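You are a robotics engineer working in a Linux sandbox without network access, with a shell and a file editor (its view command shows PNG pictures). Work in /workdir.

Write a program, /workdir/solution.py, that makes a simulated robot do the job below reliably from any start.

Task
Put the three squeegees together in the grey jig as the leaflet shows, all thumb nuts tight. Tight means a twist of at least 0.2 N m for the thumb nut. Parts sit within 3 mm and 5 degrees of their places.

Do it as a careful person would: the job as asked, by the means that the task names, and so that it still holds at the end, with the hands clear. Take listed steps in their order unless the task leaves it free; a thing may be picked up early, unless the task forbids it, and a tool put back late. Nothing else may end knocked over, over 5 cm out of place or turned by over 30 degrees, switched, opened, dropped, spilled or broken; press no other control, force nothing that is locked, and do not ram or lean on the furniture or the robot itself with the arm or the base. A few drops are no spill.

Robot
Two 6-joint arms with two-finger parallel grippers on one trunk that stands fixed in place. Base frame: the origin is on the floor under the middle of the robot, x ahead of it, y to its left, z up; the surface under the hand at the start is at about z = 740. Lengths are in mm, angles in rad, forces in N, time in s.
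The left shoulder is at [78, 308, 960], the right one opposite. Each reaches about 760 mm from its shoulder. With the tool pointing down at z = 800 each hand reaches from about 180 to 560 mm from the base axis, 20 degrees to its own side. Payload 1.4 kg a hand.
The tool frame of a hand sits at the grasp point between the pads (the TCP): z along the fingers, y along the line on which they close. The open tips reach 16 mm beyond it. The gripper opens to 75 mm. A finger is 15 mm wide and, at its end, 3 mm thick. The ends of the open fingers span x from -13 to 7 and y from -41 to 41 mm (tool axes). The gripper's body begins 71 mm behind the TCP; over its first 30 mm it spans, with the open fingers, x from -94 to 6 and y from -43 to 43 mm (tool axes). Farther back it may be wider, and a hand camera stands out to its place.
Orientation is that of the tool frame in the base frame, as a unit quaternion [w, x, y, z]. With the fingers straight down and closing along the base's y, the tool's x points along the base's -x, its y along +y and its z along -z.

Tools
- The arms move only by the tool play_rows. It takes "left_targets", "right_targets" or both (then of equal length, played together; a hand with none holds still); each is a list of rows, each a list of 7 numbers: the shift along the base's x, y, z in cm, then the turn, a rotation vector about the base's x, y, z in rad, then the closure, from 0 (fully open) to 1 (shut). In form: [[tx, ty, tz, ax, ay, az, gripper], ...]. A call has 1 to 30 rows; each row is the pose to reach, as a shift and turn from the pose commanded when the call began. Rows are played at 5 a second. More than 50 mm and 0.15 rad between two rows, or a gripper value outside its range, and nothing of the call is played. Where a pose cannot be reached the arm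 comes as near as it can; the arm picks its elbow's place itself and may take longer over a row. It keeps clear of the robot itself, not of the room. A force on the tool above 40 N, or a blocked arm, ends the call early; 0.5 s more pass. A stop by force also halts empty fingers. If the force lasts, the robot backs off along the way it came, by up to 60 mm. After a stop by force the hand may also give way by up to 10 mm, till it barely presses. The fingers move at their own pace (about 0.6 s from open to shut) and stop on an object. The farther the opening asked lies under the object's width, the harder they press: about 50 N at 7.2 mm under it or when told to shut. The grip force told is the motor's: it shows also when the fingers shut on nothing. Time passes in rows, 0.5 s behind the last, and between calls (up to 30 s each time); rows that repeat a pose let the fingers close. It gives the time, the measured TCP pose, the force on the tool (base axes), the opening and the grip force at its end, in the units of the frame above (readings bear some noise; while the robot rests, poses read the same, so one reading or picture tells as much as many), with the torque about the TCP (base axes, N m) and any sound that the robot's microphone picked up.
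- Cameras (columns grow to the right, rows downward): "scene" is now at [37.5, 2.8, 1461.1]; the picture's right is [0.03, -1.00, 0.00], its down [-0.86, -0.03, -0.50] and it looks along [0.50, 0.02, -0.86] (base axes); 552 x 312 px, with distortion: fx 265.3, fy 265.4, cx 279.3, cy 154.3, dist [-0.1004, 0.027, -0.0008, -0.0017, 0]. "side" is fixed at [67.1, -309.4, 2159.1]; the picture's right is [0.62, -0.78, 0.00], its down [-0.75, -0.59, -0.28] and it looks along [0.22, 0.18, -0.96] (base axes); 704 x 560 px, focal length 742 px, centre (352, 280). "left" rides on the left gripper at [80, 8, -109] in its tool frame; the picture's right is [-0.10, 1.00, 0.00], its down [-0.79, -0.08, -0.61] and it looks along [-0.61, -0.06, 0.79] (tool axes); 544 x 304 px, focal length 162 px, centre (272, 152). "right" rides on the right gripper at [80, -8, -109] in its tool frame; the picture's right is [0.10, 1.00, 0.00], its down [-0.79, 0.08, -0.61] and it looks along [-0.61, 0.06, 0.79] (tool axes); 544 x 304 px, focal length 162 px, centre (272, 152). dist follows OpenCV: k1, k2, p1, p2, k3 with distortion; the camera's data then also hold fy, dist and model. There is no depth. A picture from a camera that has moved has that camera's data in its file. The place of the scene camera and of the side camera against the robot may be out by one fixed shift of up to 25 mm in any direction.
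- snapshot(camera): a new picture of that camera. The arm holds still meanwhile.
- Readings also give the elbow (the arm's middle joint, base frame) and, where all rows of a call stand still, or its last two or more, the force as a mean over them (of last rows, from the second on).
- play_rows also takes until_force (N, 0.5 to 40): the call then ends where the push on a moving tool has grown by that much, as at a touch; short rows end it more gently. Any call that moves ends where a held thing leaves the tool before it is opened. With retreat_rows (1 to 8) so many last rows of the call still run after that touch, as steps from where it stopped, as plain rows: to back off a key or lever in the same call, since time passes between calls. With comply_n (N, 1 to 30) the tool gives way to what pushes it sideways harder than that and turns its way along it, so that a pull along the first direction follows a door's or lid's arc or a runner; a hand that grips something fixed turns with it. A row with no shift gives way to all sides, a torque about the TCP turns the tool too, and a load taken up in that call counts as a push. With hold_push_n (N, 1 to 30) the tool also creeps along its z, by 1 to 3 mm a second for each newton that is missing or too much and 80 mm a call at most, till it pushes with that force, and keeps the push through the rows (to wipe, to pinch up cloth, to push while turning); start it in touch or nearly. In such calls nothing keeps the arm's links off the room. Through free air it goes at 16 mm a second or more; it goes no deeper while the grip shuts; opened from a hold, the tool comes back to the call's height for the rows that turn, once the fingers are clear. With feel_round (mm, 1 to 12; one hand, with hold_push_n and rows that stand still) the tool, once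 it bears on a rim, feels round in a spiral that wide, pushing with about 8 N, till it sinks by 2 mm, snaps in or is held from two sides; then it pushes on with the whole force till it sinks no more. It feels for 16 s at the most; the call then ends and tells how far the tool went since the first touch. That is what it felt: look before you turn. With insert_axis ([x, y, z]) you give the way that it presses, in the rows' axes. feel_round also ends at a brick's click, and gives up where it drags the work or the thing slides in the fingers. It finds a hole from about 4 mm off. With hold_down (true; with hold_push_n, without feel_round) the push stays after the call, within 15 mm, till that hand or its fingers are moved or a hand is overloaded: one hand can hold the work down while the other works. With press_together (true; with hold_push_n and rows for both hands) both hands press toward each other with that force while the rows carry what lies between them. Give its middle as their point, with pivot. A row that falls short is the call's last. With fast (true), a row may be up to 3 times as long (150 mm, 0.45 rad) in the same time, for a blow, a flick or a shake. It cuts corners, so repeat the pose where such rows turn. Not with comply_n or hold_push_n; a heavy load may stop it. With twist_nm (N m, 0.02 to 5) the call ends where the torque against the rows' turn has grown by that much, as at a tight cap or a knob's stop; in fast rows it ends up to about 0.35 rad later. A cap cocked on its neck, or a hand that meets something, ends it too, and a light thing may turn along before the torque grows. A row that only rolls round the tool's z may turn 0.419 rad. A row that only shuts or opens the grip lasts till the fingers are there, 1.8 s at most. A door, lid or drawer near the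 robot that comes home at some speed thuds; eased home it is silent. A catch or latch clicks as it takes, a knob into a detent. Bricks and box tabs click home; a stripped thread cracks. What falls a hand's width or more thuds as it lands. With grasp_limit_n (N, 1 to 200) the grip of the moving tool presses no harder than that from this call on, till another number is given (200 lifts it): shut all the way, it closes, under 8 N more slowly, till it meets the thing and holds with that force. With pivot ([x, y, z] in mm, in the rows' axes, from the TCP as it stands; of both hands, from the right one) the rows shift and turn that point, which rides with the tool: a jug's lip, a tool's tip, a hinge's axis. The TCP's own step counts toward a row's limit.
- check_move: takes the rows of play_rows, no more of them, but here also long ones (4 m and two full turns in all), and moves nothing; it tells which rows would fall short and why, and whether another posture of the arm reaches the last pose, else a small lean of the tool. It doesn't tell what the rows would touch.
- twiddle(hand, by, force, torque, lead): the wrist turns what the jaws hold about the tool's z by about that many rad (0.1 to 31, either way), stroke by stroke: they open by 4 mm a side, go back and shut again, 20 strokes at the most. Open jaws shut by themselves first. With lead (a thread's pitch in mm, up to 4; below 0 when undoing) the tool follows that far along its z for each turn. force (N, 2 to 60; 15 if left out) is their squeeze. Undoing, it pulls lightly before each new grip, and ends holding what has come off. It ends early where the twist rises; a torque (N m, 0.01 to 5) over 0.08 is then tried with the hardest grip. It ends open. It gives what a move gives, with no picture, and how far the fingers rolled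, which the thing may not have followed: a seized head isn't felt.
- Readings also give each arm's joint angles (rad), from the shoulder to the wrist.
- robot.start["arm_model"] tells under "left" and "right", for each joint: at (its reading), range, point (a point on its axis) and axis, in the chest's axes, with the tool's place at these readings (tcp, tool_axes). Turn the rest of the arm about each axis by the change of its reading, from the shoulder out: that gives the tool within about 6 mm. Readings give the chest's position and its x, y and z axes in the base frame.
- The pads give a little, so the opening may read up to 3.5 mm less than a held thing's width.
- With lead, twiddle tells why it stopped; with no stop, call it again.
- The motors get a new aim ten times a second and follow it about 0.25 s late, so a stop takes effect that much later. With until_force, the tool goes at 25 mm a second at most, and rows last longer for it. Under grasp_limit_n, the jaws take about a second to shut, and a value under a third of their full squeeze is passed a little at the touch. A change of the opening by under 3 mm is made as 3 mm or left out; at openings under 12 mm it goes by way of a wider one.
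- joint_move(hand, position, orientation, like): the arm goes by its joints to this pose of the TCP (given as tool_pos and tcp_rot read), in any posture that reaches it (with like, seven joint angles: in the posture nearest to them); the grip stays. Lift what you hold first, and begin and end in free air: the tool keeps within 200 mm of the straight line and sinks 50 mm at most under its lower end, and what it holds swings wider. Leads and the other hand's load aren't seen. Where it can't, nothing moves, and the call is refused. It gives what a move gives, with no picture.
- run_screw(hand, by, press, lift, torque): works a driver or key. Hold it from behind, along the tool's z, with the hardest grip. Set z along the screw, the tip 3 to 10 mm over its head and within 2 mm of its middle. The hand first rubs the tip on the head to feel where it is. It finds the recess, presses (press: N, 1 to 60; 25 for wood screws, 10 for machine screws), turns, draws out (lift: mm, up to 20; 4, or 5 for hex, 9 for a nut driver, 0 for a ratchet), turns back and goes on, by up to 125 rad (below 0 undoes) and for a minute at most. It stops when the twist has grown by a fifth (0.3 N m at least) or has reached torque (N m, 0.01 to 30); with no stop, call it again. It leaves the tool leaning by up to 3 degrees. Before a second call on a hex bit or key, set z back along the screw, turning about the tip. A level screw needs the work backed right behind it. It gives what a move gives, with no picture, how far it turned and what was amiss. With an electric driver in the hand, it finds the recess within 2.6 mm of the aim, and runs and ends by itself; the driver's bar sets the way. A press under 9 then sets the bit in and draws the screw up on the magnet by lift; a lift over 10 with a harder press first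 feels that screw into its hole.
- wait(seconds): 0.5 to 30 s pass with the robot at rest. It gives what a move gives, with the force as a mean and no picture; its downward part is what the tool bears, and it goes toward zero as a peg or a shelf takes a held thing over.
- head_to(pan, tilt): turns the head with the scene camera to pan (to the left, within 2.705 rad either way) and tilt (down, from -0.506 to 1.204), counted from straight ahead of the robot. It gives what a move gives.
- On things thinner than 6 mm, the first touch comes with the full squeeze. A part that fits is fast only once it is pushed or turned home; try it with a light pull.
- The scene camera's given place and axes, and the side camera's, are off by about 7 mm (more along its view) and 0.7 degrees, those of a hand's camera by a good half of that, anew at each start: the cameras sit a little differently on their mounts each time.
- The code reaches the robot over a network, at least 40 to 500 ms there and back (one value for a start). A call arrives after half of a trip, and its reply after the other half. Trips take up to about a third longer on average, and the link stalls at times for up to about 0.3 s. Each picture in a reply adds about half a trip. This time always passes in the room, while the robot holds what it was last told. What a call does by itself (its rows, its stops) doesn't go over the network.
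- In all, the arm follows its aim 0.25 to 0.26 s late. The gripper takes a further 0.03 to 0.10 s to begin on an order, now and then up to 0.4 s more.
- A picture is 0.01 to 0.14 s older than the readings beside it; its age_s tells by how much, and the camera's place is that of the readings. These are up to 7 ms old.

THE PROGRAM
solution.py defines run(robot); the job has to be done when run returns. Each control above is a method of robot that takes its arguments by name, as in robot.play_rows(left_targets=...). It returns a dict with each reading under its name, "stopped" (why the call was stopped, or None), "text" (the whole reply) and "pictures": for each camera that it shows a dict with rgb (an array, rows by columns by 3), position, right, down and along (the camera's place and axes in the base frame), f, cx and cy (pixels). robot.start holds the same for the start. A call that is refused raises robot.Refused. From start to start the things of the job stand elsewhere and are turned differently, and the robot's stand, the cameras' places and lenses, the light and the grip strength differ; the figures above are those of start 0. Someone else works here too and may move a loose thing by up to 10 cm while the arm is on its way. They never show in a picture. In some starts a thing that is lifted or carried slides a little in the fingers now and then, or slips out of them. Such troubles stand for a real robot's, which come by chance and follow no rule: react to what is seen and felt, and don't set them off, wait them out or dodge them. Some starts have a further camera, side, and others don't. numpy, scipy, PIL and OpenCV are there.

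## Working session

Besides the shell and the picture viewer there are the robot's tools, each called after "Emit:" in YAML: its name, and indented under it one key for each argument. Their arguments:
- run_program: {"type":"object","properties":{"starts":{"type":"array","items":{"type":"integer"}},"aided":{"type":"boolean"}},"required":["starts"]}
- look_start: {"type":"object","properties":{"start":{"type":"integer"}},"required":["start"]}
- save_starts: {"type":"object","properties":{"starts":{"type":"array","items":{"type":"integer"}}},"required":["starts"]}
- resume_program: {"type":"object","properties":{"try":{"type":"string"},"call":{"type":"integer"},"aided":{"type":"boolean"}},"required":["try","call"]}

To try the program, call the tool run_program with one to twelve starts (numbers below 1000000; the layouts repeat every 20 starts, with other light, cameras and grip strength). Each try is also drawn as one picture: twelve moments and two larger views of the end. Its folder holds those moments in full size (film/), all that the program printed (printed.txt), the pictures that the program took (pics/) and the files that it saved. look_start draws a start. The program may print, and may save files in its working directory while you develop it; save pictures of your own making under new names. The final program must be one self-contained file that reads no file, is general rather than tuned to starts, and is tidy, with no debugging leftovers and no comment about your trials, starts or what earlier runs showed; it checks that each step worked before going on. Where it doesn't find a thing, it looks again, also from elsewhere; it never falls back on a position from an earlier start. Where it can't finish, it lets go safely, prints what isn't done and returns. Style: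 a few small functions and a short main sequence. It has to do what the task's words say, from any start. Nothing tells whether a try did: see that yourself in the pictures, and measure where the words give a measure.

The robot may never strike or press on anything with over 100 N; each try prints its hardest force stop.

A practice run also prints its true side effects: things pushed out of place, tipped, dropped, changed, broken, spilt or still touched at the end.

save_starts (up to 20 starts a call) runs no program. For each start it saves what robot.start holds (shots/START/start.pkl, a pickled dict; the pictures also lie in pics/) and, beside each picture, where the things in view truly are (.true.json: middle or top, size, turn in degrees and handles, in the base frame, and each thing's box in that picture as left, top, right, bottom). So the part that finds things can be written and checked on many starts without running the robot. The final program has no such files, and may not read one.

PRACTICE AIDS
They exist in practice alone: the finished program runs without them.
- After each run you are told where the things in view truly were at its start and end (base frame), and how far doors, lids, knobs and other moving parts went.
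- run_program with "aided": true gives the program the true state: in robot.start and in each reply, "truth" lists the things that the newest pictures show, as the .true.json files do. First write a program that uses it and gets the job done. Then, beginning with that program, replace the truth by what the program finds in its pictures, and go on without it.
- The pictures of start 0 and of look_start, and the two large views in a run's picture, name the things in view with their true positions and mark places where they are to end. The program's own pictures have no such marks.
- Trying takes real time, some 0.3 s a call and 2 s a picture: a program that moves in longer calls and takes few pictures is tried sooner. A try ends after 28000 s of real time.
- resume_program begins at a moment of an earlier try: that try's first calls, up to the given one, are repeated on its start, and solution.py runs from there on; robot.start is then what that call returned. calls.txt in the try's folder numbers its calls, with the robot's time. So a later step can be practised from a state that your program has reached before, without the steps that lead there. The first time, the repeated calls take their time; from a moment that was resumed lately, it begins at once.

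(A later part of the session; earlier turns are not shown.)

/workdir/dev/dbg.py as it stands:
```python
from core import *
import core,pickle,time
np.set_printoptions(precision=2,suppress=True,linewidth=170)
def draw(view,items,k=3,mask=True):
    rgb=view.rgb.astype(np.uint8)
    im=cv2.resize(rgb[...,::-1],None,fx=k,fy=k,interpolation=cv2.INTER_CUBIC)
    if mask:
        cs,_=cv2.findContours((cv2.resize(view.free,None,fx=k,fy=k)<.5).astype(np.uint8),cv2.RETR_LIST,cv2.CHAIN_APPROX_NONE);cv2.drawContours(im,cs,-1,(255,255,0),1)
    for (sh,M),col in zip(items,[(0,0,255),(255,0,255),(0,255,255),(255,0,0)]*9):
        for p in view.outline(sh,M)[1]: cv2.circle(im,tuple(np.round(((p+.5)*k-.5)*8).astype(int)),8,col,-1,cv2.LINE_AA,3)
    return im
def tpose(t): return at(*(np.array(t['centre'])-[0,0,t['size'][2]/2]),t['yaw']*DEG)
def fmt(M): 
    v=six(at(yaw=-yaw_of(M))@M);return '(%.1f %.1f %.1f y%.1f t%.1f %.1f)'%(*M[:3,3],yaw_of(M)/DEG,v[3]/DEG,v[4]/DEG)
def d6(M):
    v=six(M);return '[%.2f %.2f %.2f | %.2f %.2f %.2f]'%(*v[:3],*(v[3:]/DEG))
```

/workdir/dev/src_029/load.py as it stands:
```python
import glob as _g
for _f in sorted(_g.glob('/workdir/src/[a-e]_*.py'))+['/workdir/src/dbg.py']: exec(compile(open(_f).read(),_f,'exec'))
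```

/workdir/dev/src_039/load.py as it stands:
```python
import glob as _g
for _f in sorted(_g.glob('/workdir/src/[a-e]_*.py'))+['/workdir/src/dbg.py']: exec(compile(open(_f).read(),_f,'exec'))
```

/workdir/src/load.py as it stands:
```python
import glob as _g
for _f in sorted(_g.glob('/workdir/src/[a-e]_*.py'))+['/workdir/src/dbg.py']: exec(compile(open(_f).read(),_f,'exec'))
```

```bash
cd /workdir && cat src/e_steps.py src/f_main.py
```

```text
# ---------------------------------------------------------------- taking and placing

def lower(arm, goal, force=4):
    """Go gently down to the goal or to a touch, and tell how far above the goal that is. A stop may be the joints'
    friction, so it has to come twice."""
    for _ in range(3):
        before = arm.tool()[2, 3]
        if not arm.go(goal, pace=2.5, until_force=force) or before - arm.tool()[2, 3] < 1.5:
            break
    log('  lowered', d6(inv(goal @ DOWN) @ arm.tool() @ DOWN), arm.read('contact_force'), bool(arm.reply['stopped'])) #D
    return (arm.tool() - goal)[2, 3]


def approach(bench, thing, plan):
    """Bring the fingers down to their pose on a thing, looking at it on the way. Gives its pose in the tool's frame."""
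    arm, pose = bench.use(plan.arm), plan.source
    log(' plan', thing.name, arm.side, plan.width, fmt(plan.source @ plan.grip @ DOWN), fmt(plan.goal), fmt(plan.goal @ plan.grip @ DOWN), round(plan.effort, 2)) #D
    bench.tried.append(pose @ plan.grip)
    arm.travel(raised(pose @ plan.grip, 2 * thing.hover), opening=plan.width and plan.width + 14)
    for _ in range(3):
        view = arm.look()
        found = locate(thing.filtered(view), thing.shape, pose, thing.stray, enough=.8)
        shot('pick', view, thing, found, pose) #D
        if found.share < .45:
            raise Trouble(f'the {thing.name} is not where it was')
        pose = found.pose
        if norm(arm.tool() - raised(pose @ plan.grip, thing.hover)) < 1.5:
            break
        arm.settle(raised(pose @ plan.grip, thing.hover))
    short = lower(arm, pose @ plan.grip, 6)
    if short > 5:
        raise Trouble(f'the fingers do not get down to the {thing.name}')
    return inv(raised(pose @ plan.grip, short)) @ pose


def grasp(arm, name, width):
    arm.go(opening=0, rest=3)
    log('  gripped', arm.read('grip_width')) #D
    check_grip(arm, name, width)


def check_grip(arm, name, width):
    if not width - 4.5 < arm.read('grip_width') < width + 2:
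        raise Trouble(f'the {name} is not in the fingers')


def let_go(arm, height=30):
    arm.go(opening=min(75, arm.read('grip_width') + 12), rest=2)
    arm.go(raised(arm.tool(), height), pace=15)


def set_down(bench, part, plan, hold):
    bench.carried[part] = plan.goal
    plan.arm.travel(raised(plan.goal @ inv(hold), 15))
    lower(plan.arm, raised(plan.goal @ inv(hold), -2))
    let_go(plan.arm)


def carry(bench, part, plan, deliver):
    """Take the part and deliver it. If that fails with the part in the fingers, it goes back to where it was."""
    hold = approach(bench, part, plan)
    grasp(plan.arm, part.name, plan.width)
    try:
        plan.arm.go(raised(plan.arm.tool(), 30), pace=15)
        check_grip(plan.arm, part.name, plan.width)
        deliver(bench, part, plan, hold)
    except Trouble:
        if plan.arm.closure == 1 and plan.arm.read('grip_width') > 3:
            set_down(bench, part, replace(plan, goal=plan.source), hold)
        raise


def see_fit(bench, arm, part, hold):
    """The part's pose in the fingers, in which it may have slid, and its seat."""
    check_grip(arm, part.name, part.width)
    view = arm.look()
    found = part.fit_held(view, arm.tool() @ hold)
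    shot('hold', view, part, found, arm.tool() @ hold) #D
    if found.share < .3:
        raise Trouble(f'the {part.name} does not show in the fingers')
    view.cover(part.shape.points(found.pose))
    return inv(arm.tool()) @ found.pose, bench.see_seat(view, part)


def gap(part, pose, seat):
    """How far the part's ends are from their places, at most: across and in height."""
    ends = np.outer((-1, 1), [max(part.size[0] / 2 - 20, 0), 0, 0])
    miss = apply(pose, ends) - apply(seat, ends)
    return norm(miss[:, :2], axis=1).max(), miss[:, 2].max()


def feel_height(arm, nut, hold, seat):
    """The nut's pose in the fingers, put right by a touch on its stud: it is too small to judge its distance by eye."""
    arm.settle(raised(seat @ at(y=5), nut.rim + 8) @ inv(hold))
    lower(arm, raised(seat @ at(y=5), nut.rim - 6) @ inv(hold))
    height = gap(nut, arm.tool() @ hold, seat)[1]
    log('  felt', round(height, 1)) #D
    arm.go(raised(arm.tool(), 5))
    return hold @ at(z=nut.rim - height)


SEARCH = rigid(np.r_[np.zeros((2, 3)), spokes(4), np.zeros((1, 3)), 2 * spokes(7)] * (1.6, 1, 0))


def insert(bench, part, plan, hold):
    """Line the held part up over its seat and lower it. Where it doesn't go in, try a little to the side."""
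    arm, twin = plan.arm, inv(bench.jig @ part.seat) @ plan.goal
    arm.travel(raised(plan.goal @ inv(hold), part.rim + 14))
    bench.carried[part] = plan.goal
    seen, seat = see_fit(bench, arm, part, hold)
    if isinstance(part, Nut):
        hold = seen = feel_height(arm, part, seen, seat @ twin)
    arm.go(raised(seat @ twin, part.rim + 5) @ inv(seen), pace=10)
    seen, seat = see_fit(bench, arm, part, hold)
    for aside in twin @ SEARCH:
        arm.settle(raised(seat @ aside, part.rim + 3.5) @ inv(seen))
        lower(arm, raised(seat @ aside, part.release - 1) @ inv(seen))
        seen, seat = see_fit(bench, arm, part, hold)
        across, height = gap(part, arm.tool() @ seen, seat @ twin)
        log('  down', round(across, 2), round(height, 1), d6(inv(seat @ twin) @ arm.tool() @ seen)) #D
        if across < 3 and height < part.entered:
            if isinstance(part, Strip):
                arm.go(raised(arm.tool(), 3.5))                 # off the handle, which an opening finger would shift
            return let_go(arm)
        arm.go(raised(arm.tool(), max(4, part.rim + 4 - height)), pace=10)
    raise Trouble(f'the {part.name} does not go into its place')


def seen_gap(bench, arm, part):
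    """The gap between a part that was let go and its seat."""
    view = arm.look()
    seat = bench.see_seat(view, part, part)
    found = best_fit(part.filtered(view), part.shape, [seat, raised(seat, 5)], (.5, .5, 5, .01, .04, .008), 4)
    shot('seated', view, part, found, seat) #D
    return gap(part, found.pose, seat) if found.share > .4 else (np.inf, np.inf)


def press_home(part, plan):
    """Press on a strip with the shut fingers. Tells how far above its seat it stays."""
    arm, touch = plan.arm, raised(plan.goal @ plan.grip, part.size[2] + 1)
    arm.go(raised(touch, 25), opening=0)
    height = lower(arm, raised(touch, -3), 6) - 3
    log('  pressed', round(height, 1)) #D
    let_go(arm)
    return height


def is_seated(bench, part, plan):
    bench.use(plan.arm).travel(raised(plan.goal @ plan.grip, part.release + 30), opening=plan.width + 14)
    across, height = seen_gap(bench, plan.arm, part)
    if isinstance(part, Strip) and across < 2.8 and height > 7:
        height = press_home(part, plan)
    return across < 2.8 and height < part.slack


# ---------------------------------------------------------------- bringing things within reach

def plan_drag(bench, thing, pose, options, way, width):
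    plan = bench.plan(pose[None], np.array(options), rigid([way]) @ pose, width)
    if plan is None:
        raise Trouble(f'the {thing.name} lies out of reach')
    return plan


def drag(arm, way, lift=0):
    """Take the fingers, and what they hold or hook, along a shift. The joints' give is made up for."""
    start, lag = raised(arm.tool(), lift), 0
    for shift in np.linspace(0, way, int(norm(way) / 8) + 2).tolist() + [way] * 4:
        wanted = arm.solve(rigid(shift) @ start)[0]
        arm.go(arm.tool(wanted + lag), pace=8, follow=0)
        lag += .6 * (wanted - arm.angles())
        log('  drag', np.array(shift), (arm.tool() - arm.tool(wanted))[:3, 3], arm.read('contact_force'), (arm.tool(wanted + lag) - arm.tool(wanted))[:3, 3]) #D
        if norm(arm.read('contact_force')) > 25:
            break
    arm.go(raised(arm.tool(), -lift), pace=10, follow=0)


def move_jig(bench, way):
    """Slide the jig by one of its nearest brackets. That end is raised a little, so as not to catch on the table's edge."""
    ahead = np.sign(bench.jig[0, 1])
    slot, options = 0 if ahead > 0 else 2, []
    for side in (-1, 1):
        outside, yaws = (10.3, [(1 - side) * np.pi / 2]) if bench.fitted else (4.5, [0, np.pi])
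        options += list(grips((side * (LENGTHS[slot] / 2 + outside), SLOT_Y[slot] - 22.5 * ahead, PLATE + 1), 0, yaws, [0]))
    jig = Thing('jig', bench.work())
    plan = plan_drag(bench, jig, bench.jig, options, way, 28)
    approach(bench, jig, plan)
    grasp(plan.arm, jig.name, plan.width)
    drag(plan.arm, way, 6)
    let_go(plan.arm, 50)


def overreach(bench, part):
    """How far the part's seat lies beyond the middle of the stretch in which the hands can work."""
    return (bench.jig @ part.seat)[0, 3] - np.mean([arm.base[0] for arm in bench.arms]) - 305


def fetch_jig(bench, tolerance=7):
    """The far seats are beyond the hands' reach, so the jig is brought nearer."""
    jig = bench.find_jig()
    bench.home = jig if bench.home is None else bench.home
    beyond = overreach(bench, Bar(1))
    log('  beyond', round(beyond, 1)) #D
    if abs(beyond) > tolerance:
        move_jig(bench, np.array([-beyond, 0, 0]))
    return abs(beyond) <= tolerance


def return_jig(bench):
    way = (bench.home - bench.find_jig())[:3, 3]
    if norm(way) > 35:
        move_jig(bench, way - 20 * unit(way))
    return norm(way) <= 35


def shove(bench, part, pose):
    """Pull a far part nearer, or push one that is too near away, with the shut fingers behind its neck."""
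    neck = apply(pose, part.neck)
    offset = neck[:2] - bench.nearer_arm(pose).base
    beyond = offset - unit(offset) * np.clip(norm(offset), 270, 460)
    if norm(beyond) < 25:
        raise Trouble(f'the {part.name} cannot be taken where it lies')
    frame = at(*neck, heading(beyond if isinstance(part, Nut) else pose[:2, 1] * (pose[:2, 1] @ beyond)))
    way, tip = -min(norm(beyond), 80) * frame[:3, 0], (part.width / 2 + 16, 0, -3)
    hooks = [frame @ leaning(tip, *turn, 0) @ at(z=-TIP) for turn in grid((-90, 90), np.arange(0, 41, 5)) * DEG]
    plan = plan_drag(bench, part, pose, inv(pose) @ hooks, way, 0)
    approach(bench, part, plan)
    drag(plan.arm, way)
    plan.arm.go(raised(plan.arm.tool(), 35), pace=15)


def plan_seating(bench, part, pose):
    return bench.plan(pose @ part.twins, part.grips(), bench.jig @ part.seat @ part.twins, part.width)


def good_stands(bench, part, pose):
    """A few poses from which the part could be seated: on a mat or, for a strip, turned round where it is."""
    places = pose[None] if isinstance(part, Strip) else free_places(bench.overview(), part, yaw_of(bench.jig))
    stands = places if isinstance(part, Nut) else np.r_[places, places @ at(yaw=np.pi)]
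    plans = filter(None, (plan_seating(bench, part, stand) for stand in stands))
    plans = sorted(plans, key=lambda plan: plan.effort + norm(plan.source - pose) / 300)
    return np.array([plan.source for plan in plans[:3]]).reshape(-1, 4, 4)


def stopovers(bench, part, pose):
    """Plans that take the part to a good stand: a handle also by a stud; a nut as upright as may be, or else
    sideways to the arm, which lets the wrist tip it up the next time."""
    stands = good_stands(bench, part, pose)
    if isinstance(part, Nut):
        level = heading(pose[2]) + np.array([-15, 0, 15, 165, 180, 195]) * DEG
        sources = pose @ (at(yaw=level) if tilt_of(pose) % np.pi > 5 * DEG else part.twins)
        options = grips(part.neck, 8 if tilt_of(pose) < 2 else 5, [0], np.arange(-180, 180, 5) * DEG)
        for tilt, stand in product((0, 10, 20, 30, 50, 90, 105, 110), stands[:1]):
            sideways = heading(stand[:2, 3] - bench.nearer_arm(stand).base) + np.array([-75, 75]) * DEG
            goals = at(*stand[:3, 3]) @ tipped(ALL_ROUND if tilt < 40 else sideways, (-tilt * DEG, tilt * DEG))
            lift = MAT - part.shape.points(goals)[..., 2].min(-1) + 7 * (tilt > 90)
            yield bench.plan(sources, options, raised(goals, lift), part.width)
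    else:
        yield bench.plan(pose[None], part.grips(), stands, part.width)
    if isinstance(part, Handle):
        studs = [grips((side * STUD_X[part.slot], STUD_Y, 24), 7, (-np.pi / 2, np.pi / 2)) for side in (-1, 1)]
        yield bench.plan(pose[None], np.concatenate(studs), stands, 6)


def rearrange(bench, part, pose):
    """Make it easier to take a part to its seat."""
    seats = bench.jig @ part.seat @ part.twins
    if plan := next(filter(None, stopovers(bench, part, pose)), None):
        carry(bench, part, plan, set_down)
    elif bench.effort(bench.nearer_arm(pose), seats[:, None] @ part.grips()).min() == np.inf:
        move_jig(bench, np.array([-15 * np.sign(overreach(bench, part)), 0, 0]))
    else:
        shove(bench, part, pose)


# ---------------------------------------------------------------- the steps

WALL = 570                                  # the table ends at a wall, a little over so far to the left of the jig
TIGHT = .35                                 # N m: well over the 0.2 that is asked, as the wrist's reading is coarse


def prepare(bench, arm):
    jig = bench.find_jig()
    arm.wall = min(arm.wall, jig[1, 3] + WALL)
    return calibrate(arm, jig) and norm(bench.find_jig() - jig) < 6


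def place(bench, part):
    if not fetch_jig(bench, 35):
        return False
    pose = bench.find(part)
    toppled = isinstance(part, Nut) and tilt_of(pose) > 5 * DEG
    plan = None if toppled else plan_seating(bench, part, pose)
    if plan is None:
        rearrange(bench, part, pose)
        return False
    fell_in = min(gap(part, pose, seat)[0] for seat in bench.jig @ part.seat @ part.twins) < 6
    if not (fell_in and is_seated(bench, part, plan)):
        carry(bench, part, plan, insert)
        if not is_seated(bench, part, plan):
            raise Trouble(f'the {part.name} does not sit in its place')
    bench.fitted.append(part)
    return True


def line_up(bench, arm, nut):
    """Bring the open fingers round the nut. Gives the tool's poses along a stroke, which keep the wrist over it."""
    place = (bench.jig @ nut.seat)[:3, 3]
    stroke = grips((0, 0, 12), 5.5, heading(place[:2] - arm.base) + np.arange(112.5, -113, -7.5) * DEG, [10 * DEG])
    reached = arm.reaches(at(*place) @ stroke)
    stretches = np.cumsum(~reached)
    stroke = stroke[reached & (stretches == np.bincount(stretches, reached).argmax())]
    if len(stroke) < 10:
        raise Trouble(f'the {nut.name} is out of reach')
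    middle = stroke[len(stroke) // 2]
    arm.travel(at(*place + 28 * UP) @ middle, opening=40)
    for _ in range(2):
        place = bench.see_seat(arm.look(), nut)[:3, 3]
        arm.go(at(*place + 22 * UP) @ middle)
    lower(arm, at(*place) @ middle)
    return raised(at(*place) @ stroke, np.linspace(0, -1, len(stroke)))


def regrip(arm, nut, stroke):
    """Take the nut anew at the stroke's start. Gives the twist that is read while the wrist turns nothing."""
    arm.go(opening=40, rest=2)
    reached = norm(stroke[:, :3, 0] - arm.tool()[:3, 0], axis=1).argmin()
    arm.go(*stroke[reached::-1], stroke[1])
    idle = arm.read('wrist_torque')[2]
    grasp(arm, nut.name, nut.width)
    return idle


def turn_tight(arm, nut, stroke):
    """One stroke. Where the nut resists it is turned on in steps, as the hand springs back from a stop."""
    idle = regrip(arm, nut, stroke)
    stopped = arm.go(*stroke[2:], twist_nm=.25)
    log('  stroke', len(stroke), norm(stroke[:, :3, 0] - arm.tool()[:3, 0], axis=1).argmin(), round(idle, 2), arm.read('wrist_torque')[2], arm.read('contact_force'), stopped) #D
    if stopped or arm.read('wrist_torque')[2] - idle > .2:
        idle = regrip(arm, nut, stroke)
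        for pose in stroke[2:14]:
            arm.go(pose, rest=2, follow=0)
            log('   step', round(idle, 2), arm.read('wrist_torque')[2], round(yaw_of(inv(pose @ DOWN) @ arm.tool() @ DOWN) / DEG, 1), arm.read('contact_force')) #D
            if arm.read('wrist_torque')[2] - idle > TIGHT:
                for q in stroke[norm(stroke - pose, axis=(1, 2)).argmin() + 1:][:EXTRA]: #D
                    arm.go(q, rest=2, follow=0); log('   more', arm.read('wrist_torque')[2], round(yaw_of(inv(q @ DOWN) @ arm.tool() @ DOWN) / DEG, 1), arm.read('contact_force')) #D
                return True
    return False


def tighten(bench, nut):
    arm = bench.use(bench.nearer_arm(bench.jig @ nut.seat))
    stroke = line_up(bench, arm, nut)
    if not any(turn_tight(arm, nut, stroke) for _ in range(450 // len(stroke))):
        raise Trouble(f'the {nut.name} does not get tight')
    let_go(arm)
    return seen_gap(bench, arm, nut)[1] < 4


def withdraw(bench):
    for arm in bench.arms:
        arm.park()
    return True


def empty_hand(arm):
    """Let go, after lowering whatever the fingers still hold."""
    if arm.closure == 1:
        if arm.read('grip_width') > 3:
            with suppress(Trouble):
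                lower(arm, raised(arm.tool(), TABLE + TIP - arm.tool()[2, 3]))
        let_go(arm)


def persist(bench, step, *things, tries=10):
    """Repeat a step, each time with empty hands, till it tells that it is done. Tells whether it got done."""
    reason, bench.tried = 'it does not come right', []
    for _ in range(tries):
        try:
            log('==', step.__name__, *(getattr(thing, 'name', '') for thing in things), 't', max(arm.reply['clock'] for arm in bench.arms)) #D
            for arm in bench.arms:
                empty_hand(arm)
            if step(bench, *things):
                return True
        except (Trouble, bench.robot.Refused, np.linalg.LinAlgError) as trouble:
            log('TROUBLE', trouble) #D
            reason = trouble
    print('Giving up:', reason)
    return False


def all_steps(bench):
    steps = [(prepare, arm) for arm in bench.arms] + [(fetch_jig,)]
    for part in PARTS:
        steps += [(place, part), (tighten, part)] if isinstance(part, Nut) else [(place, part)]
    return steps + [(return_jig,)]


def run(robot):
    bench = Bench(robot)
    steps = all_steps(bench)
    while steps and persist(bench, *steps[0]):
        del steps[0]
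    persist(bench, withdraw)
    for step, *things in steps:
        print('Not done:', step.__name__.replace('_', ' '), *(thing.name for thing in things))
    if not steps:
        print('The three squeegees are together, with all nuts tight.')
```

```bash
cd /workdir && cat src/c_parts.py; cat src/dbg.py src/x_dev.py; cat dev.sh build.sh
```

```text
# ---------------------------------------------------------------- the parts

SIZES = ('short', 'medium', 'long')
LEANS = np.arange(-35, 36, 5) * DEG
ALL_ROUND = np.arange(0, 360, 20) * DEG


def grips(place, depth, yaws=(0, np.pi), leans=LEANS):
    """Poses of the tool with its fingertips so far past a place, leaning about the line on which they close."""
    yaw, lean = grid(yaws, leans).T
    return at(*place, yaw) @ DOWN @ rigid(turn=np.outer(lean, [0, -1, 0])) @ at(2, 0, depth - TIP)


def tipped(yaws, tilts):
    yaw, tilt = grid(yaws, tilts).T
    return at(yaw=yaw) @ rigid(turn=np.outer(tilt, [0, 1, 0]))


class Thing:
    """Something that the fingers go to: they line up so far above it, by pictures in which it may stray so much."""

    hover, stray = 22, (10, 10, 6, .02, .02, .1)

    def __init__(self, name, shape):
        self.name, self.shape = name, shape

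    def filtered(self, view):
        return view


class Part(Thing):
    """A part of one of the squeegees. Of each kind, colour and tolerance hold log(red / green), log(blue / green) and
    log(green) against the jig's grey; the fingers take its width at the neck, and reach depth past that; twins are the
    turns at which it looks the same. Of its heights above the seat, rim is where it rests if it misses the way in, it
    is in from entered on, it is lowered to release, and after that it seems to be no higher than slack."""

    hover, stray, view_rolls, twins = 15, (8, 8, 4, .01, .01, .3), (0,), at(yaw=[0])
    hold_spread = (3, .5, 1.5, .01, .04, .008)
    slides = from_six(grid(np.arange(-24, 25, 1.5), [0], (-6, -3, 0, 3), [0], np.arange(-12, 13, 2) * DEG, [0]))
    nearby = at(*grid(np.arange(-24, 25, 3), np.arange(-24, 25, 2), (-8, 0, 8, 16, 24), np.arange(-6, 7, 2) * DEG).T)

    def __init__(self, slot, name, shape, size, seat):
        super().__init__(f'{SIZES[slot]} {name}', shape)
        self.slot, self.size, self.seat = slot, np.array(size), at(0, SLOT_Y[slot], PLATE) @ at(*seat)

    def grips(self):
        """At its middle or, short of the studs, to either side of it."""
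        aside = max(STUD_X[self.slot] - 32, 0)
        return np.concatenate([grips(np.add(self.neck, (x, 0, 0)), self.depth) for x in {-aside, 0, aside}])

    def measure(self, views, rough):
        """Its pose near the rough one, or None unless both its ends show, which tells it from a longer or shorter part."""
        view, = views
        guesses = [pose for yaw in (0, np.pi) for pose in likeliest(view, self.shape, rough @ at(yaw=yaw) @ self.nearby, 3)]
        found = fit(view, self.shape, best_fit(view, self.shape, guesses, self.spread, 5).pose, self.spread, 3)
        shot('examine', view, self, found, rough) #D
        ends = (found.met[side * found.points[:, 0] > self.size[0] / 2 - 25] for side in (-1, 1))
        if found.share > .5 and all(met.sum() > .48 * len(met) for met in ends):
            return found.pose if tilt_of(found.pose) > 3 * DEG else at(*found.pose[:3, 3], yaw_of(found.pose))

    def fit_held(self, view, guess):
        return locate(view, self.shape, guess, self.hold_spread, self.slides, .8)


class Handle(Part):
    colour, tolerance, spread = (.25, -.39, -.3), (.08, .09, .7), (20, 20, 8, .06, .08, .3)
    neck, depth, width = (0, 13, 16.5), 6.5, 30
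    rim, entered, release, slack = 8, 4, 0, 3.5

    def __init__(self, slot):
        super().__init__(slot, 'handle', handle_shape(slot), (LENGTHS[slot], 56, 20), (0, 0, 0))


class Strip(Part):
    spread, neck, depth = (20, 20, 8, .02, .04, .3), (0, 0, 3), 4


class Rubber(Strip):
    tolerance, width = (.13, .2, .5), 42
    rim, entered, release, slack = 26, 22, 13.5, 8

    def __init__(self, slot):
        super().__init__(slot, 'rubber', strip_shape(slot, 42, 7, 9), (LENGTHS[slot], 42, 7), (0, STUD_Y - 9, 8))
        self.colour = ((-.42, .4, -.3), (-.6, -.43, 0), (.45, -.85, -.1))[slot]


class Bar(Strip):
    colour, tolerance, twins, width = (0, 0, .25), (.1, .1, .17), at(yaw=[0, np.pi]), 22
    rim, entered, release, slack = 19, 15, 6.5, 8

    def __init__(self, slot):
        super().__init__(slot, 'bar', strip_shape(slot, 22, 5, 0), (LENGTHS[slot], 22, 5), (0, STUD_Y, 15))


class Nut(Part):
    colour, tolerance, twins = (.24, -.9, -.4), (.13, .2, .75), at(yaw=ALL_ROUND)
    neck, depth, width = (0, 0, 11), 7, 26
    rim, entered, release, slack = 14, 8.6, 4, 9.5
    stray, view_rolls, hold_spread = (8, 8, 4, .01, .01, .01), (-55 * DEG, 55 * DEG), (3, .5, .01, .001, .001, .001)
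    turns = np.r_[[np.eye(4)], tipped(np.arange(0, 360, 10) * DEG, np.arange(10, 181, 10) * DEG)]

    def __init__(self, slot, side):
        name = f"squeegee's {'left' if side < 0 else 'right'} nut"
        super().__init__(slot, name, nut_shape(), (24, 24, 16), (side * STUD_X[slot], STUD_Y, 20))

    def grips(self):
        return grips(self.neck, self.depth, [0])

    def measure(self, views, rough):
        """It may lie in any way, so it is tried at all turns, and placed where the rays from the views meet."""
        middle = [*spot(views[0], self, rough[:3, 3], (30, 30), 1), rough][0][:3, 3] + 8 * UP
        for turns in (self.turns[::37], self.turns):
            scores, rays = map(np.array, zip(*(sight_nut(view, middle, turns) for view in views)))
            scores[:, 0] += 5.5                                 # in doubt it is upright
            best = scores.sum(0).argmax()
            across = np.eye(3) - rays[:, best, None] * rays[:, best, :, None]
            middle = np.linalg.solve(across.sum(0), sum(plane @ view.pose[:3, 3] for plane, view in zip(across, views)))
        for view in views: shot('examine', view, self, Fit(rigid(middle) @ turns[best] @ at(z=-8), 0, 0, np.arange(1000) < scores[views.index(view), best]), rough) #D
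        if scores[:, best].min() > 70:
            return rigid(middle) @ turns[best] @ at(z=-8)

    def filtered(self, view):
        """Its glints would pass for edges, so it is found by the outline of its colour."""
        plain = copy(view)
        plain.light = np.dstack([.2 + .3 * cv2.GaussianBlur(brass(view, .35), (0, 0), .6)] * 2)
        plain.rgb = 255 * plain.light
        return plain

    def fit_held(self, view, guess):
        """In the shade of the fingers, the rim of its dark top is what shows best."""
        top = Shape().circle((-1.1, 0, 16), 11.5, 48)
        return best_fit(view, top, guess @ at(sorted(range(-12, 13, 2), key=abs)), self.hold_spread, 2)


# In the leaflet's order. Within a step, a part comes after those that lie where it may have to be shoved.
PARTS = [kind(slot) for kind in (Handle, Rubber) for slot in range(3)] + [Bar(slot) for slot in (2, 1, 0)]
PARTS += [Nut(slot, side) for slot in range(3) for side in (-1, 1)]
RING = spokes(24)


def likeness(view, colour, tolerance):
    """For each pixel, from 0 to 1, how like the colour it is."""
    red, green, blue = cv2.split(np.log((cv2.GaussianBlur(view.rgb, (0, 0), .6) + 8) / (view.grey + 8)))
    miss = (np.dstack([red - green, np.maximum(blue - green, -.9), np.minimum(green, .25)]) - colour) / tolerance
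    return np.exp(-.5 * np.square(miss).sum(2)).astype(np.float32)


def brass(view, enough):
    """For each pixel, from 0 to 1, how like a nut's colour it is, in light or shade."""
    return np.minimum(likeness(view, Nut.colour, (*Nut.tolerance[:2], 2)) / enough, 1)


def nut_stencil(turn):
    """The outline and the hole of a nut that is turned so, seen along z, in cells of half a millimetre."""
    hub, head, hole = [(7.5, -8), (7.5, -1.5)], [(12.3, -3), (12.3, 7), (11.3, 8)], [(3, 8 * np.sign(turn[2, 2]))]
    layers = np.zeros((2, 65, 65), np.uint8)
    for layer, rings in ((0, hub), (0, head), (1, hole)):
        points = np.concatenate([radius * RING + UP * z for radius, z in rings]) @ turn.T
        cv2.fillConvexPoly(layers[layer], cv2.convexHull(np.int32(512 + 32 * points[:, 1::-1])), 255, cv2.LINE_AA, 4)
    return np.dstack(layers / np.float32(255))


def sight_nut(view, middle, turns):
    """For each turn of a nut near the middle: how well it suits the picture at best, and on which ray it is then."""
    back, steps = unit(view.pose[:3, 3] - middle), np.linspace(-32, 32, 129)
    side = unit(np.cross(back, view.pose[:3, 1]))
    axes = np.array([side, np.cross(back, side), back])
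    spots = view.pixels(middle + grid(steps, steps, [0]).reshape(129, 129, 3) @ axes)
    body = cv2.morphologyEx(sample(brass(view, .45) * view.free, spots), cv2.MORPH_CLOSE, np.ones((11, 11)))
    dark = cv2.morphologyEx(np.log(sample(view.rgb[..., 0], spots) + 10), cv2.MORPH_BLACKHAT, np.ones((15, 15)))
    layers = np.float32(np.dstack([body - .5, 6 * (np.minimum(dark, .7) - .25) * body]) / 4)
    stencils = (nut_stencil(axes @ turn[:3, :3]) for turn in turns)
    scores, cells = zip(*(cv2.minMaxLoc(cv2.matchTemplate(layers, stencil, cv2.TM_CCORR))[1::2] for stencil in stencils))
    return scores, unit(middle + (np.array(cells)[:, ::-1] / 2 - 16) @ axes[:2] - view.pose[:3, 3])


def spot(view, part, middle, span, count):
    """The likeliest rough poses of the part within span of the middle."""
    x, y, z = part.size / 2
    places, values = table_map(view, likeness(view, part.colour, part.tolerance) * view.free, middle + UP * z, span)
    values = cv2.morphologyEx(np.minimum(1.4 * values, 1), cv2.MORPH_CLOSE, np.ones((5, 5)))
    pattern = [(.5, [(0, 0, x, y)]), (.5, [(end * (x - 7), 0, 5, y) for end in (-1, 1)]),
               (-.5, [(end * (x + 8), 0, 6, y) for end in (-1, 1)]),
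               (-.5, [(0, side * (y + 7), x, 5) for side in (-1, 1)])]
    matches = match(places, values, pattern, np.arange(0, 180 if x > y else 1, 3) * DEG, count)
    return [pose @ at(z=-z) for pose, score in matches if score > .25]


def free_places(view, part, yaw):
    """Poses on the two mats at which the part would have the most room."""
    mat = np.float32(likeness(view, (-.05, -.09, -.38), (.04, .06, .35)) > .2)
    room = mat - 8 * np.float32(likeness(view, Nut.colour, Nut.tolerance) > .3)
    pattern = [(1, [(0, 0, *np.maximum(part.size[:2] / 2 + 10, 42))])]
    maps = (table_map(view, room, (425, y, MAT), (116, 200)) for y in (330, -330))
    poses, scores = map(np.array, zip(*(found for pair in maps for found in match(*pair, pattern, [yaw], 6))))
    return poses[scores > scores.max() - .04]
import sys,pickle,time,json,glob,os
np.set_printoptions(precision=2,suppress=True,linewidth=170)
def draw(view,items,k=3,mask=False):
    rgb=np.clip(view.rgb,0,255).astype(np.uint8)
    im=cv2.resize(rgb[...,::-1],None,fx=k,fy=k,interpolation=cv2.INTER_CUBIC)
    if mask:
        cs,_=cv2.findContours((cv2.resize(view.free,None,fx=k,fy=k)<.5).astype(np.uint8),cv2.RETR_LIST,cv2.CHAIN_APPROX_NONE);cv2.drawContours(im,cs,-1,(255,255,0),1)
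    for (sh,M),col in zip(items,[(0,0,255),(255,0,255),(0,255,255),(255,0,0)]*9):
        for p in view.outline(sh,M)[1]: cv2.circle(im,tuple(np.round(((p+.5)*k-.5)*8).astype(int)),7,col,-1,cv2.LINE_AA,3)
    return im
def tpose(t): return at(*(np.array(t['centre'])-[0,0,t['size'][2]/2]),t['yaw']*DEG)
def fmt(M):
    v=six(at(yaw=-yaw_of(M))@M);return '(%.1f %.1f %.1f y%.1f t%.1f %.1f)'%(*M[:3,3],yaw_of(M)/DEG,v[3]/DEG,v[4]/DEG)
def d6(M):
    v=six(M);return '[%.1f %.1f %.1f | %.1f %.1f %.1f]'%(*v[:3],*(v[3:]/DEG))
def tile(ims,cols):
    H=max(i.shape[0] for i in ims);W=max(i.shape[1] for i in ims)
    ims=[cv2.copyMakeBorder(i,0,H-i.shape[0],0,W-i.shape[1],0) for i in ims]
    while len(ims)%cols: ims.append(np.zeros_like(ims[0]))
    return np.vstack([np.hstack(ims[r:r+cols]) for r in range(0,len(ims),cols)])
def scatter(x,y,c=None,title='',W=230,H=170):
    im=np.full((H,W,3),255,np.uint8);x,y=np.array(x,float),np.array(y,float);c=np.zeros(len(x)) if c is None else np.array(c,float)
    n=lambda v:(v-v.min())/(np.ptp(v)+1e-9)
    col=cv2.applyColorMap((n(c)*255).astype(np.uint8)[None],cv2.COLORMAP_JET)[0]
    for a,b,k in zip(n(x),n(y),col): cv2.circle(im,(int(8+a*(W-16)),int(H-20-b*(H-42))),2,k.tolist(),-1)
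    cv2.putText(im,'%s y%.1f..%.1f'%(title,y.min(),y.max()),(2,12),0,.38,(0,0,0));cv2.putText(im,'x %.0f..%.0f'%(x.min(),x.max()),(2,H-4),0,.38,(0,0,0))
    cv2.rectangle(im,(0,0),(W-1,H-1),(150,150,150));return im
def checkpoint(b,k):
    pickle.dump(dict(start={q:v for q,v in START.items()},jig=b.jig,home=b.home,grey=b.grey,fitted=[PARTS.index(p) for p in b.fitted],k=k,
        walls=[a.wall for a in b.arms],arms=[(a.errors,a.grey,a.aim,a.closure) for a in b.arms]),open('state_%d.pkl'%b.robot.n,'wb'));log('CHECKPOINT',b.robot.n)
def run(robot):
    global START
    t0=time.time();k0=0
    if RESUME:
        st=pickle.load(open('/workdir/runs/%s/state_%d.pkl'%RESUME,'rb'));spy=Spy(robot,RESUME[1]);now=robot.start;START=spy.start=st['start'];b=Bench(spy)
        b.jig,b.home,b.grey,b.fitted,k0=st['jig'],st['home'],st['grey'],[PARTS[i] for i in st['fitted']],st['k']
        for a,s in zip(b.arms,st['arms']): a.errors,a.grey,a.aim,a.closure=s;a.reply=now;a.wall=st.get("walls",[st["home"][1,3]+570])[0]
    else: b=Bench(Spy(robot));START=robot.start
    try:
        for k,(f,*a) in enumerate(all_steps(b)):
            if k<k0 or k in SKIP: continue
            if k>=2:
                b.robot.wait(seconds=.5);checkpoint(b,k)
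            if k>=STOP: break
            if not persist(b,f,*a,tries=TRIES): print('NOT DONE',k);break
    except Trouble as e: print('NOT DONE',e)
    finally:
        pickle.dump(SHOTS,open('shots.pkl','wb'));print('real',round(time.time()-t0),'cpu',round(time.process_time()))
    persist(b,withdraw)
#!/bin/bash
cd /workdir; (cat src/[a-e]_*.py src/dbg.py src/spy.py; echo 'RESUME=None;SKIP=();STOP=99;TRIES=10;EXTRA=0'; echo "$2"; cat src/x_$1.py) > solution.py; python3 tmp/names.py solution.py
#!/bin/bash
# the final file
cd /workdir; cat src/[a-f]_*.py | grep -v '#D$' > solution.py; python3 tmp/names.py solution.py
```

```bash
cd /workdir && cat tmp/sh.py tmp/rep.py tmp/rv.py; ls runs | tail -14; ls runs/044_start408 | head -20; df -h . | tail -1
```

```text
# sh.py run [filters: tag / call numbers / lo-hi] : montage of logged fits
import sys,pickle,glob,cv2,numpy as np
run=glob.glob('/workdir/runs/'+sys.argv[1]+'*')[0];S=pickle.load(open(run+'/shots.pkl','rb'));A=sys.argv[2:]
opt=dict(a.split('=') for a in A if '=' in a);A=[a for a in A if '=' not in a]
k=float(opt.get('k',2));cols=int(opt.get('c',3));crop=list(map(int,opt.get('crop','130,40,420,260').split(',')))
tags=[a for a in A if not a[0].isdigit()];calls=set()
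for a in A:
    if a[0].isdigit(): lo,hi=(a.split('-')*2)[:2];calls|=set(range(int(lo),int(hi)+1))
sel=[s for s in S if (not tags or s['tag'] in tags) and (not calls or s['call'] in calls) and opt.get('n','') in s['name']]
ims={}
sys.path.insert(0,'/workdir/tmp');from pm import picmap;PM=picmap(run)
for s in sel:
    f=[PM[s['call']]]
    if not f: continue
    if s['call'] not in ims: ims[s['call']]=[cv2.resize(cv2.imread(f[0]),None,fx=k,fy=k,interpolation=cv2.INTER_CUBIC),[],None]
    im,t,_=ims[s['call']];col=[(0,0,255),(255,0,255),(255,255,0),(255,0,0)][len(t)%4];t.append('%s %.2f'%(s['tag'],s['share']))
    if len(s['spots']): ims[s['call']][2]=s['spots'].mean(0)
    if 'raw' not in opt:
        for p in s['spots']: cv2.circle(im,tuple(np.round(((p+.5)*k-.5)*8).astype(int)),5,col,-1,cv2.LINE_AA,3)
out=[]
for c,(im,t,m) in ims.items():
    x0,y0,x1,y1=crop
    if 'r' in opt and m is not None:
        r=int(opt['r']);x0,y0=int(np.clip(m[0]-r,0,544-2*r)),int(np.clip(m[1]-r,0,304-2*r));x1,y1=x0+2*r,y0+2*r
    im=im[int(y0*k):int(y1*k),int(x0*k):int(x1*k)].copy();cv2.putText(im,'%d '%c+' '.join(t),(3,14),0,.45,(0,255,255),1);out.append(im)
H=max(i.shape[0] for i in out);W=max(i.shape[1] for i in out);out=[cv2.copyMakeBorder(i,0,H-i.shape[0],0,W-i.shape[1],0) for i in out[:int(opt.get('max',24))]]
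while len(out)%cols: out.append(out[0]*0)
cv2.imwrite('/workdir/tmp/m.png',np.vstack([np.hstack(out[r:r+cols]) for r in range(0,len(out),cols)]));print(len(out))
# rep.py run : short report of each start of a run
import sys,glob,re
for d in sorted(glob.glob('/workdir/runs/'+sys.argv[1]+'*')):
    try: L=open(d+'/log.txt').read().splitlines()
    except Exception: print(d,'no log');continue
    out=[];cur='';ck=''
    for l in L:
        if l.startswith('CHECKPOINT'): ck=l.split()[1]
        if l.startswith('=='): cur=re.sub(r"squeegee's | t [\d.]+$",'',l[3:])
        if l.startswith('TROUBLE') and not any(w in l for w in('cannot be taken','come nearer','go back')): out.append('[%s %s] %s'%(ck,cur,l[8:]))
        if l.startswith(('STOP','TEXT')): out.append('[%s %s] %s'%(ck,cur,re.sub(r'[\d.]+','',l.replace('out of reach, approached as far as the arm can','')) [:75] if l[0]=='T' else l[:75]))
    hops=sum(1 for l in L if l.startswith('  down'))-sum(1 for l in L if 'seated' in l and l.startswith('   ~'))
    print(d.split('/')[-1],'steps',sum(l.startswith('==') for l in L),'stopovers',sum(l.startswith(' stopover') for l in L),'pulls',sum(l.startswith(' pull') for l in L),'hops',sum(1 for a,b in zip(L,L[1:]) if a.startswith('  down') and 'hold' in b),'last:',cur)
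    prev=None
    for o in out:
        if o!=prev: print('   ',o)
        prev=o
exec(open('/workdir/src/load.py').read())
sys.path.insert(0,'/workdir/tmp');from pm import picmap
def log(*a):pass
def shot(*a):pass
def rundir(r): return glob.glob('/workdir/runs/'+r+'*')[0]
def shots(r):
    run=rundir(r);S=pickle.load(open(run+'/shots.pkl','rb'));PM=picmap(run)
    for s in S: s['file']=PM.get(s['call']);s['run']=os.path.basename(run)
    return S
def picture(f):
    d=json.load(open(f[:-4]+'.json'));d['rgb']=cv2.imread(f)[...,::-1].copy();return d
def view_of(s):
    v=View(picture(s['file']),s['cam'],s['grey']);v.free=np.unpackbits(s['free'])[:v.free.size].reshape(v.free.shape).astype(np.float32);return v
PART={p.name:p for p in PARTS}
def grey3(a): return cv2.cvtColor((np.clip(a,0,1)*255).astype(np.uint8),cv2.COLOR_GRAY2BGR)
def bgr(v): return np.clip(v.rgb[...,::-1],0,255).astype(np.uint8)
043_start313
043_start318
044_start400
044_start402
044_start404
044_start408
044_start409
044_start410
044_start411
044_start413
044_start414
044_start415
044_start416
044_start419
calls.txt
film
film.png
log.txt
pics
printed.txt
shots.pkl
solution.py
state_105.pkl
state_1058.pkl
state_143.pkl
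state_174.pkl
state_227.pkl
state_259.pkl
state_290.pkl
state_357.pkl
state_392.pkl
state_421.pkl
state_450.pkl
state_504.pkl
/dev/vda        252G  5.5G   76G   7% /
```

```bash
cd /workdir && awk '/^CHECKPOINT 908/{f=1} f' runs/044_start415/log.txt | head -70 | cut -c1-220; tail -30 runs/044_start415/printed.txt | cut -c1-200
```

```text
CHECKPOINT 908
== place medium squeegee's right nut t 1467.3
jig (370.1 -25.0 740.0 y-93.4 t0.0 -0.0) 0.58
  beyond 2.6
  spotted (302.0 124.0 749.0 y0.0 t0.0 0.0)
   ~915 examine medium squeegee's right nut 0.3 [7.4 -0.4 9.4 | 31.3 177.3 -0.0] (309.4 123.6 758.4 y160.0 t-180.0 0.0)
   ~917 examine medium squeegee's right nut 0.31 [7.4 -0.4 9.4 | 31.3 177.3 -0.0] (309.4 123.6 758.4 y160.0 t-180.0 0.0)
 plan medium squeegee's right nut left 26 (303.5 127.7 755.9 y-35.0 t0.0 -30.0) (309.0 208.0 772.3 y-120.7 t-147.4 -0.0) (306.6 203.9 778.3 y59.3 t0.0 40.0) 5.31
   ~922 pick medium squeegee's right nut 0.67 [3.8 0.2 -1.7 | 0.1 -0.1 -0.0] 
   settled 1 [0.17 0.24 0.85]
   ~924 pick medium squeegee's right nut 0.72 [-2.4 -0.0 1.9 | -0.0 -0.2 -0.0] 
   settled 3 [-1.33  0.39  0.18]
   ~928 pick medium squeegee's right nut 0.7 [-0.6 -0.9 1.4 | -0.1 -0.0 -0.0] 
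   settled 3 [-2.58  1.83 -1.  ]
  lowered [6.3 0.1 15.1 | -0.4 0.3 -0.2] [-5.6  5.7 22.4] True
TROUBLE the fingers do not get down to the medium squeegee's right nut
== place medium squeegee's right nut t 1513.6
jig (369.4 -25.1 740.0 y-93.5 t0.0 -0.0) 0.53
  beyond 1.9
  spotted (302.0 124.0 749.0 y0.0 t0.0 0.0)
   ~939 examine medium squeegee's right nut 0.3 [7.9 -0.5 8.0 | 76.1 163.1 -0.0] (309.9 123.5 757.0 y130.0 t-180.0 0.0)
   ~941 examine medium squeegee's right nut 0.32 [7.9 -0.5 8.0 | 76.1 163.1 -0.0] (309.9 123.5 757.0 y130.0 t-180.0 0.0)
 plan medium squeegee's right nut left 26 (309.9 130.7 754.5 y-90.0 t0.0 -30.0) (309.0 208.0 772.3 y-120.7 t-147.4 -0.0) (306.6 203.9 778.3 y59.3 t0.0 40.0) 2.92
   ~946 pick medium squeegee's right nut 0.61 [4.3 -0.2 -3.0 | 0.1 -0.1 -0.0] 
   settled 3 [ 0.05  0.22 -0.71]
   ~950 pick medium squeegee's right nut 0.65 [-2.1 0.3 2.2 | 0.2 -0.1 -0.0] 
   settled 1 [-0.02  0.47  0.26]
   ~952 pick medium squeegee's right nut 0.66 [-2.2 -1.2 0.9 | 0.3 0.0 0.0] 
   settled 1 [-0.37  0.    0.48]
  lowered [2.1 -0.9 2.0 | -0.1 -0.1 -0.1] [0.1 1.  1.1] True
  gripped 24.5
  lowered [1.7 -0.3 -0.5 | 0.3 -0.5 -0.0] [-1.1  0.4  0.9] False
== place medium squeegee's right nut t 1578.4
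jig (369.4 -25.0 740.0 y-93.4 t0.0 -0.0) 0.53
  beyond 1.9
  spotted (309.0 208.0 772.3 y-120.7 t-147.4 -0.0)
   ~967 examine medium squeegee's right nut 0.14 [-9.5 3.4 -5.7 | 15.7 -1.0 179.1] (310.5 217.2 765.3 y60.0 t-137.9 0.0)
   ~969 examine medium squeegee's right nut 0.17 [-9.5 3.4 -5.7 | 15.7 -1.0 179.1] (310.5 217.2 765.3 y60.0 t-137.9 0.0)
 plan medium squeegee's right nut left 26 (303.6 205.2 771.1 y-120.0 t-0.0 35.0) (309.0 276.0 752.3 y-40.0 t-0.0 30.0) (308.4 276.5 767.2 y-40.0 t0.0 -35.0) 2.38
   ~974 pick medium squeegee's right nut 0.64 [8.3 -1.0 2.5 | 0.8 -0.4 0.0] 
   settled 1 [0.72 0.83 0.65]
   ~976 pick medium squeegee's right nut 0.54 [-2.4 -0.1 -0.3 | 0.9 -0.6 0.0] 
   settled 1 [0.73 0.06 0.44]
   ~978 pick medium squeegee's right nut 0.68 [-0.7 0.2 0.5 | 1.0 -0.5 0.0] 
  lowered [-0.4 -0.3 1.2 | 0.1 0.1 -0.2] [-0.4  0.1  2.7] False
  gripped 24.5
  lowered [1.9 -1.0 2.5 | -0.1 -0.2 0.2] [-0.5  0.7  1.9] True
== place medium squeegee's right nut t 1632.6
jig (369.5 -25.0 740.0 y-93.4 t0.0 -0.0) 0.54
  beyond 1.9
  spotted (309.0 276.0 752.3 y-40.0 t-0.0 30.0)
   ~992 examine medium squeegee's right nut 0.17 [-11.1 -3.2 1.7 | 130.8 30.1 -61.0] (300.2 279.2 759.3 y-0.0 t137.9 0.0)
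   ~994 examine medium squeegee's right nut 0.12 [-11.1 -3.2 1.7 | 130.8 30.1 -61.0] (300.2 279.2 759.3 y-0.0 t137.9 0.0)
 plan medium squeegee's right nut left 26 (286.7 279.2 765.2 y-0.0 t0.0 -5.0) (309.0 274.0 761.0 y-75.7 t-0.0 -90.0) (306.0 285.9 769.1 y-75.7 t0.0 5.0) 0.31
   ~999 pick medium squeegee's right nut 0.62 [-1.4 0.3 2.4 | 0.0 0.3 0.0] 
   settled 1 [-0.92 -0.05 -0.14]
   ~1001 pick medium squeegee's right nut 0.63 [0.6 0.1 0.2 | -0.1 0.2 0.0] 
  lowered [0.7 -0.0 0.9 | 0.2 -0.1 0.1] [-0.8  0.3 -0.1] False
  gripped 24.9
  lowered [-0.7 0.7 5.6 | -0.1 0.4 -0.1] [-0.2 -0.6  0.3] True
== place medium squeegee's right nut t 1681.0
TEXT 1010 heard: thud, thud, thud
jig (369.8 -25.1 740.0 y-93.4 t0.0 -0.0) 0.54
  beyond 2.3
  spotted (309.0 274.0 761.0 y-75.7 t-0.0 -90.0)
   ~1014 examine medium squeegee's right nut 0.0 [11.3 -29.2 8.7 | 8.1 144.0 93.0] (278.5 275.3 772.3 y-10.0 t0.0 80.0)
   ~1016 examine medium squeegee's right nut 0.0 [11.3 -29.2 8.7 | 8.1 144.0 93.0] (278.5 275.3 772.3 y-10.0 t0.0 80.0)
  spotted (370.0 146.0 749.0 y0.0 t0.0 0.0)
   ~1021 examine medium squeegee's right nut 0.16 [4.1 8.8 -1.0 | 46.7 46.7 -80.9] (374.1 154.8 748.0 y-90.0 t0.0 60.0)
   ~1023 examine medium squeegee's right nut 0.26 [4.1 8.8 -1.0 | 46.7 46.7 -80.9] (374.1 154.8 748.0 y-90.0 t0.0 60.0)
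Giving up: the long squeegee's right nut is not to be found
NOT DONE 22
real 4021 cpu 324
```

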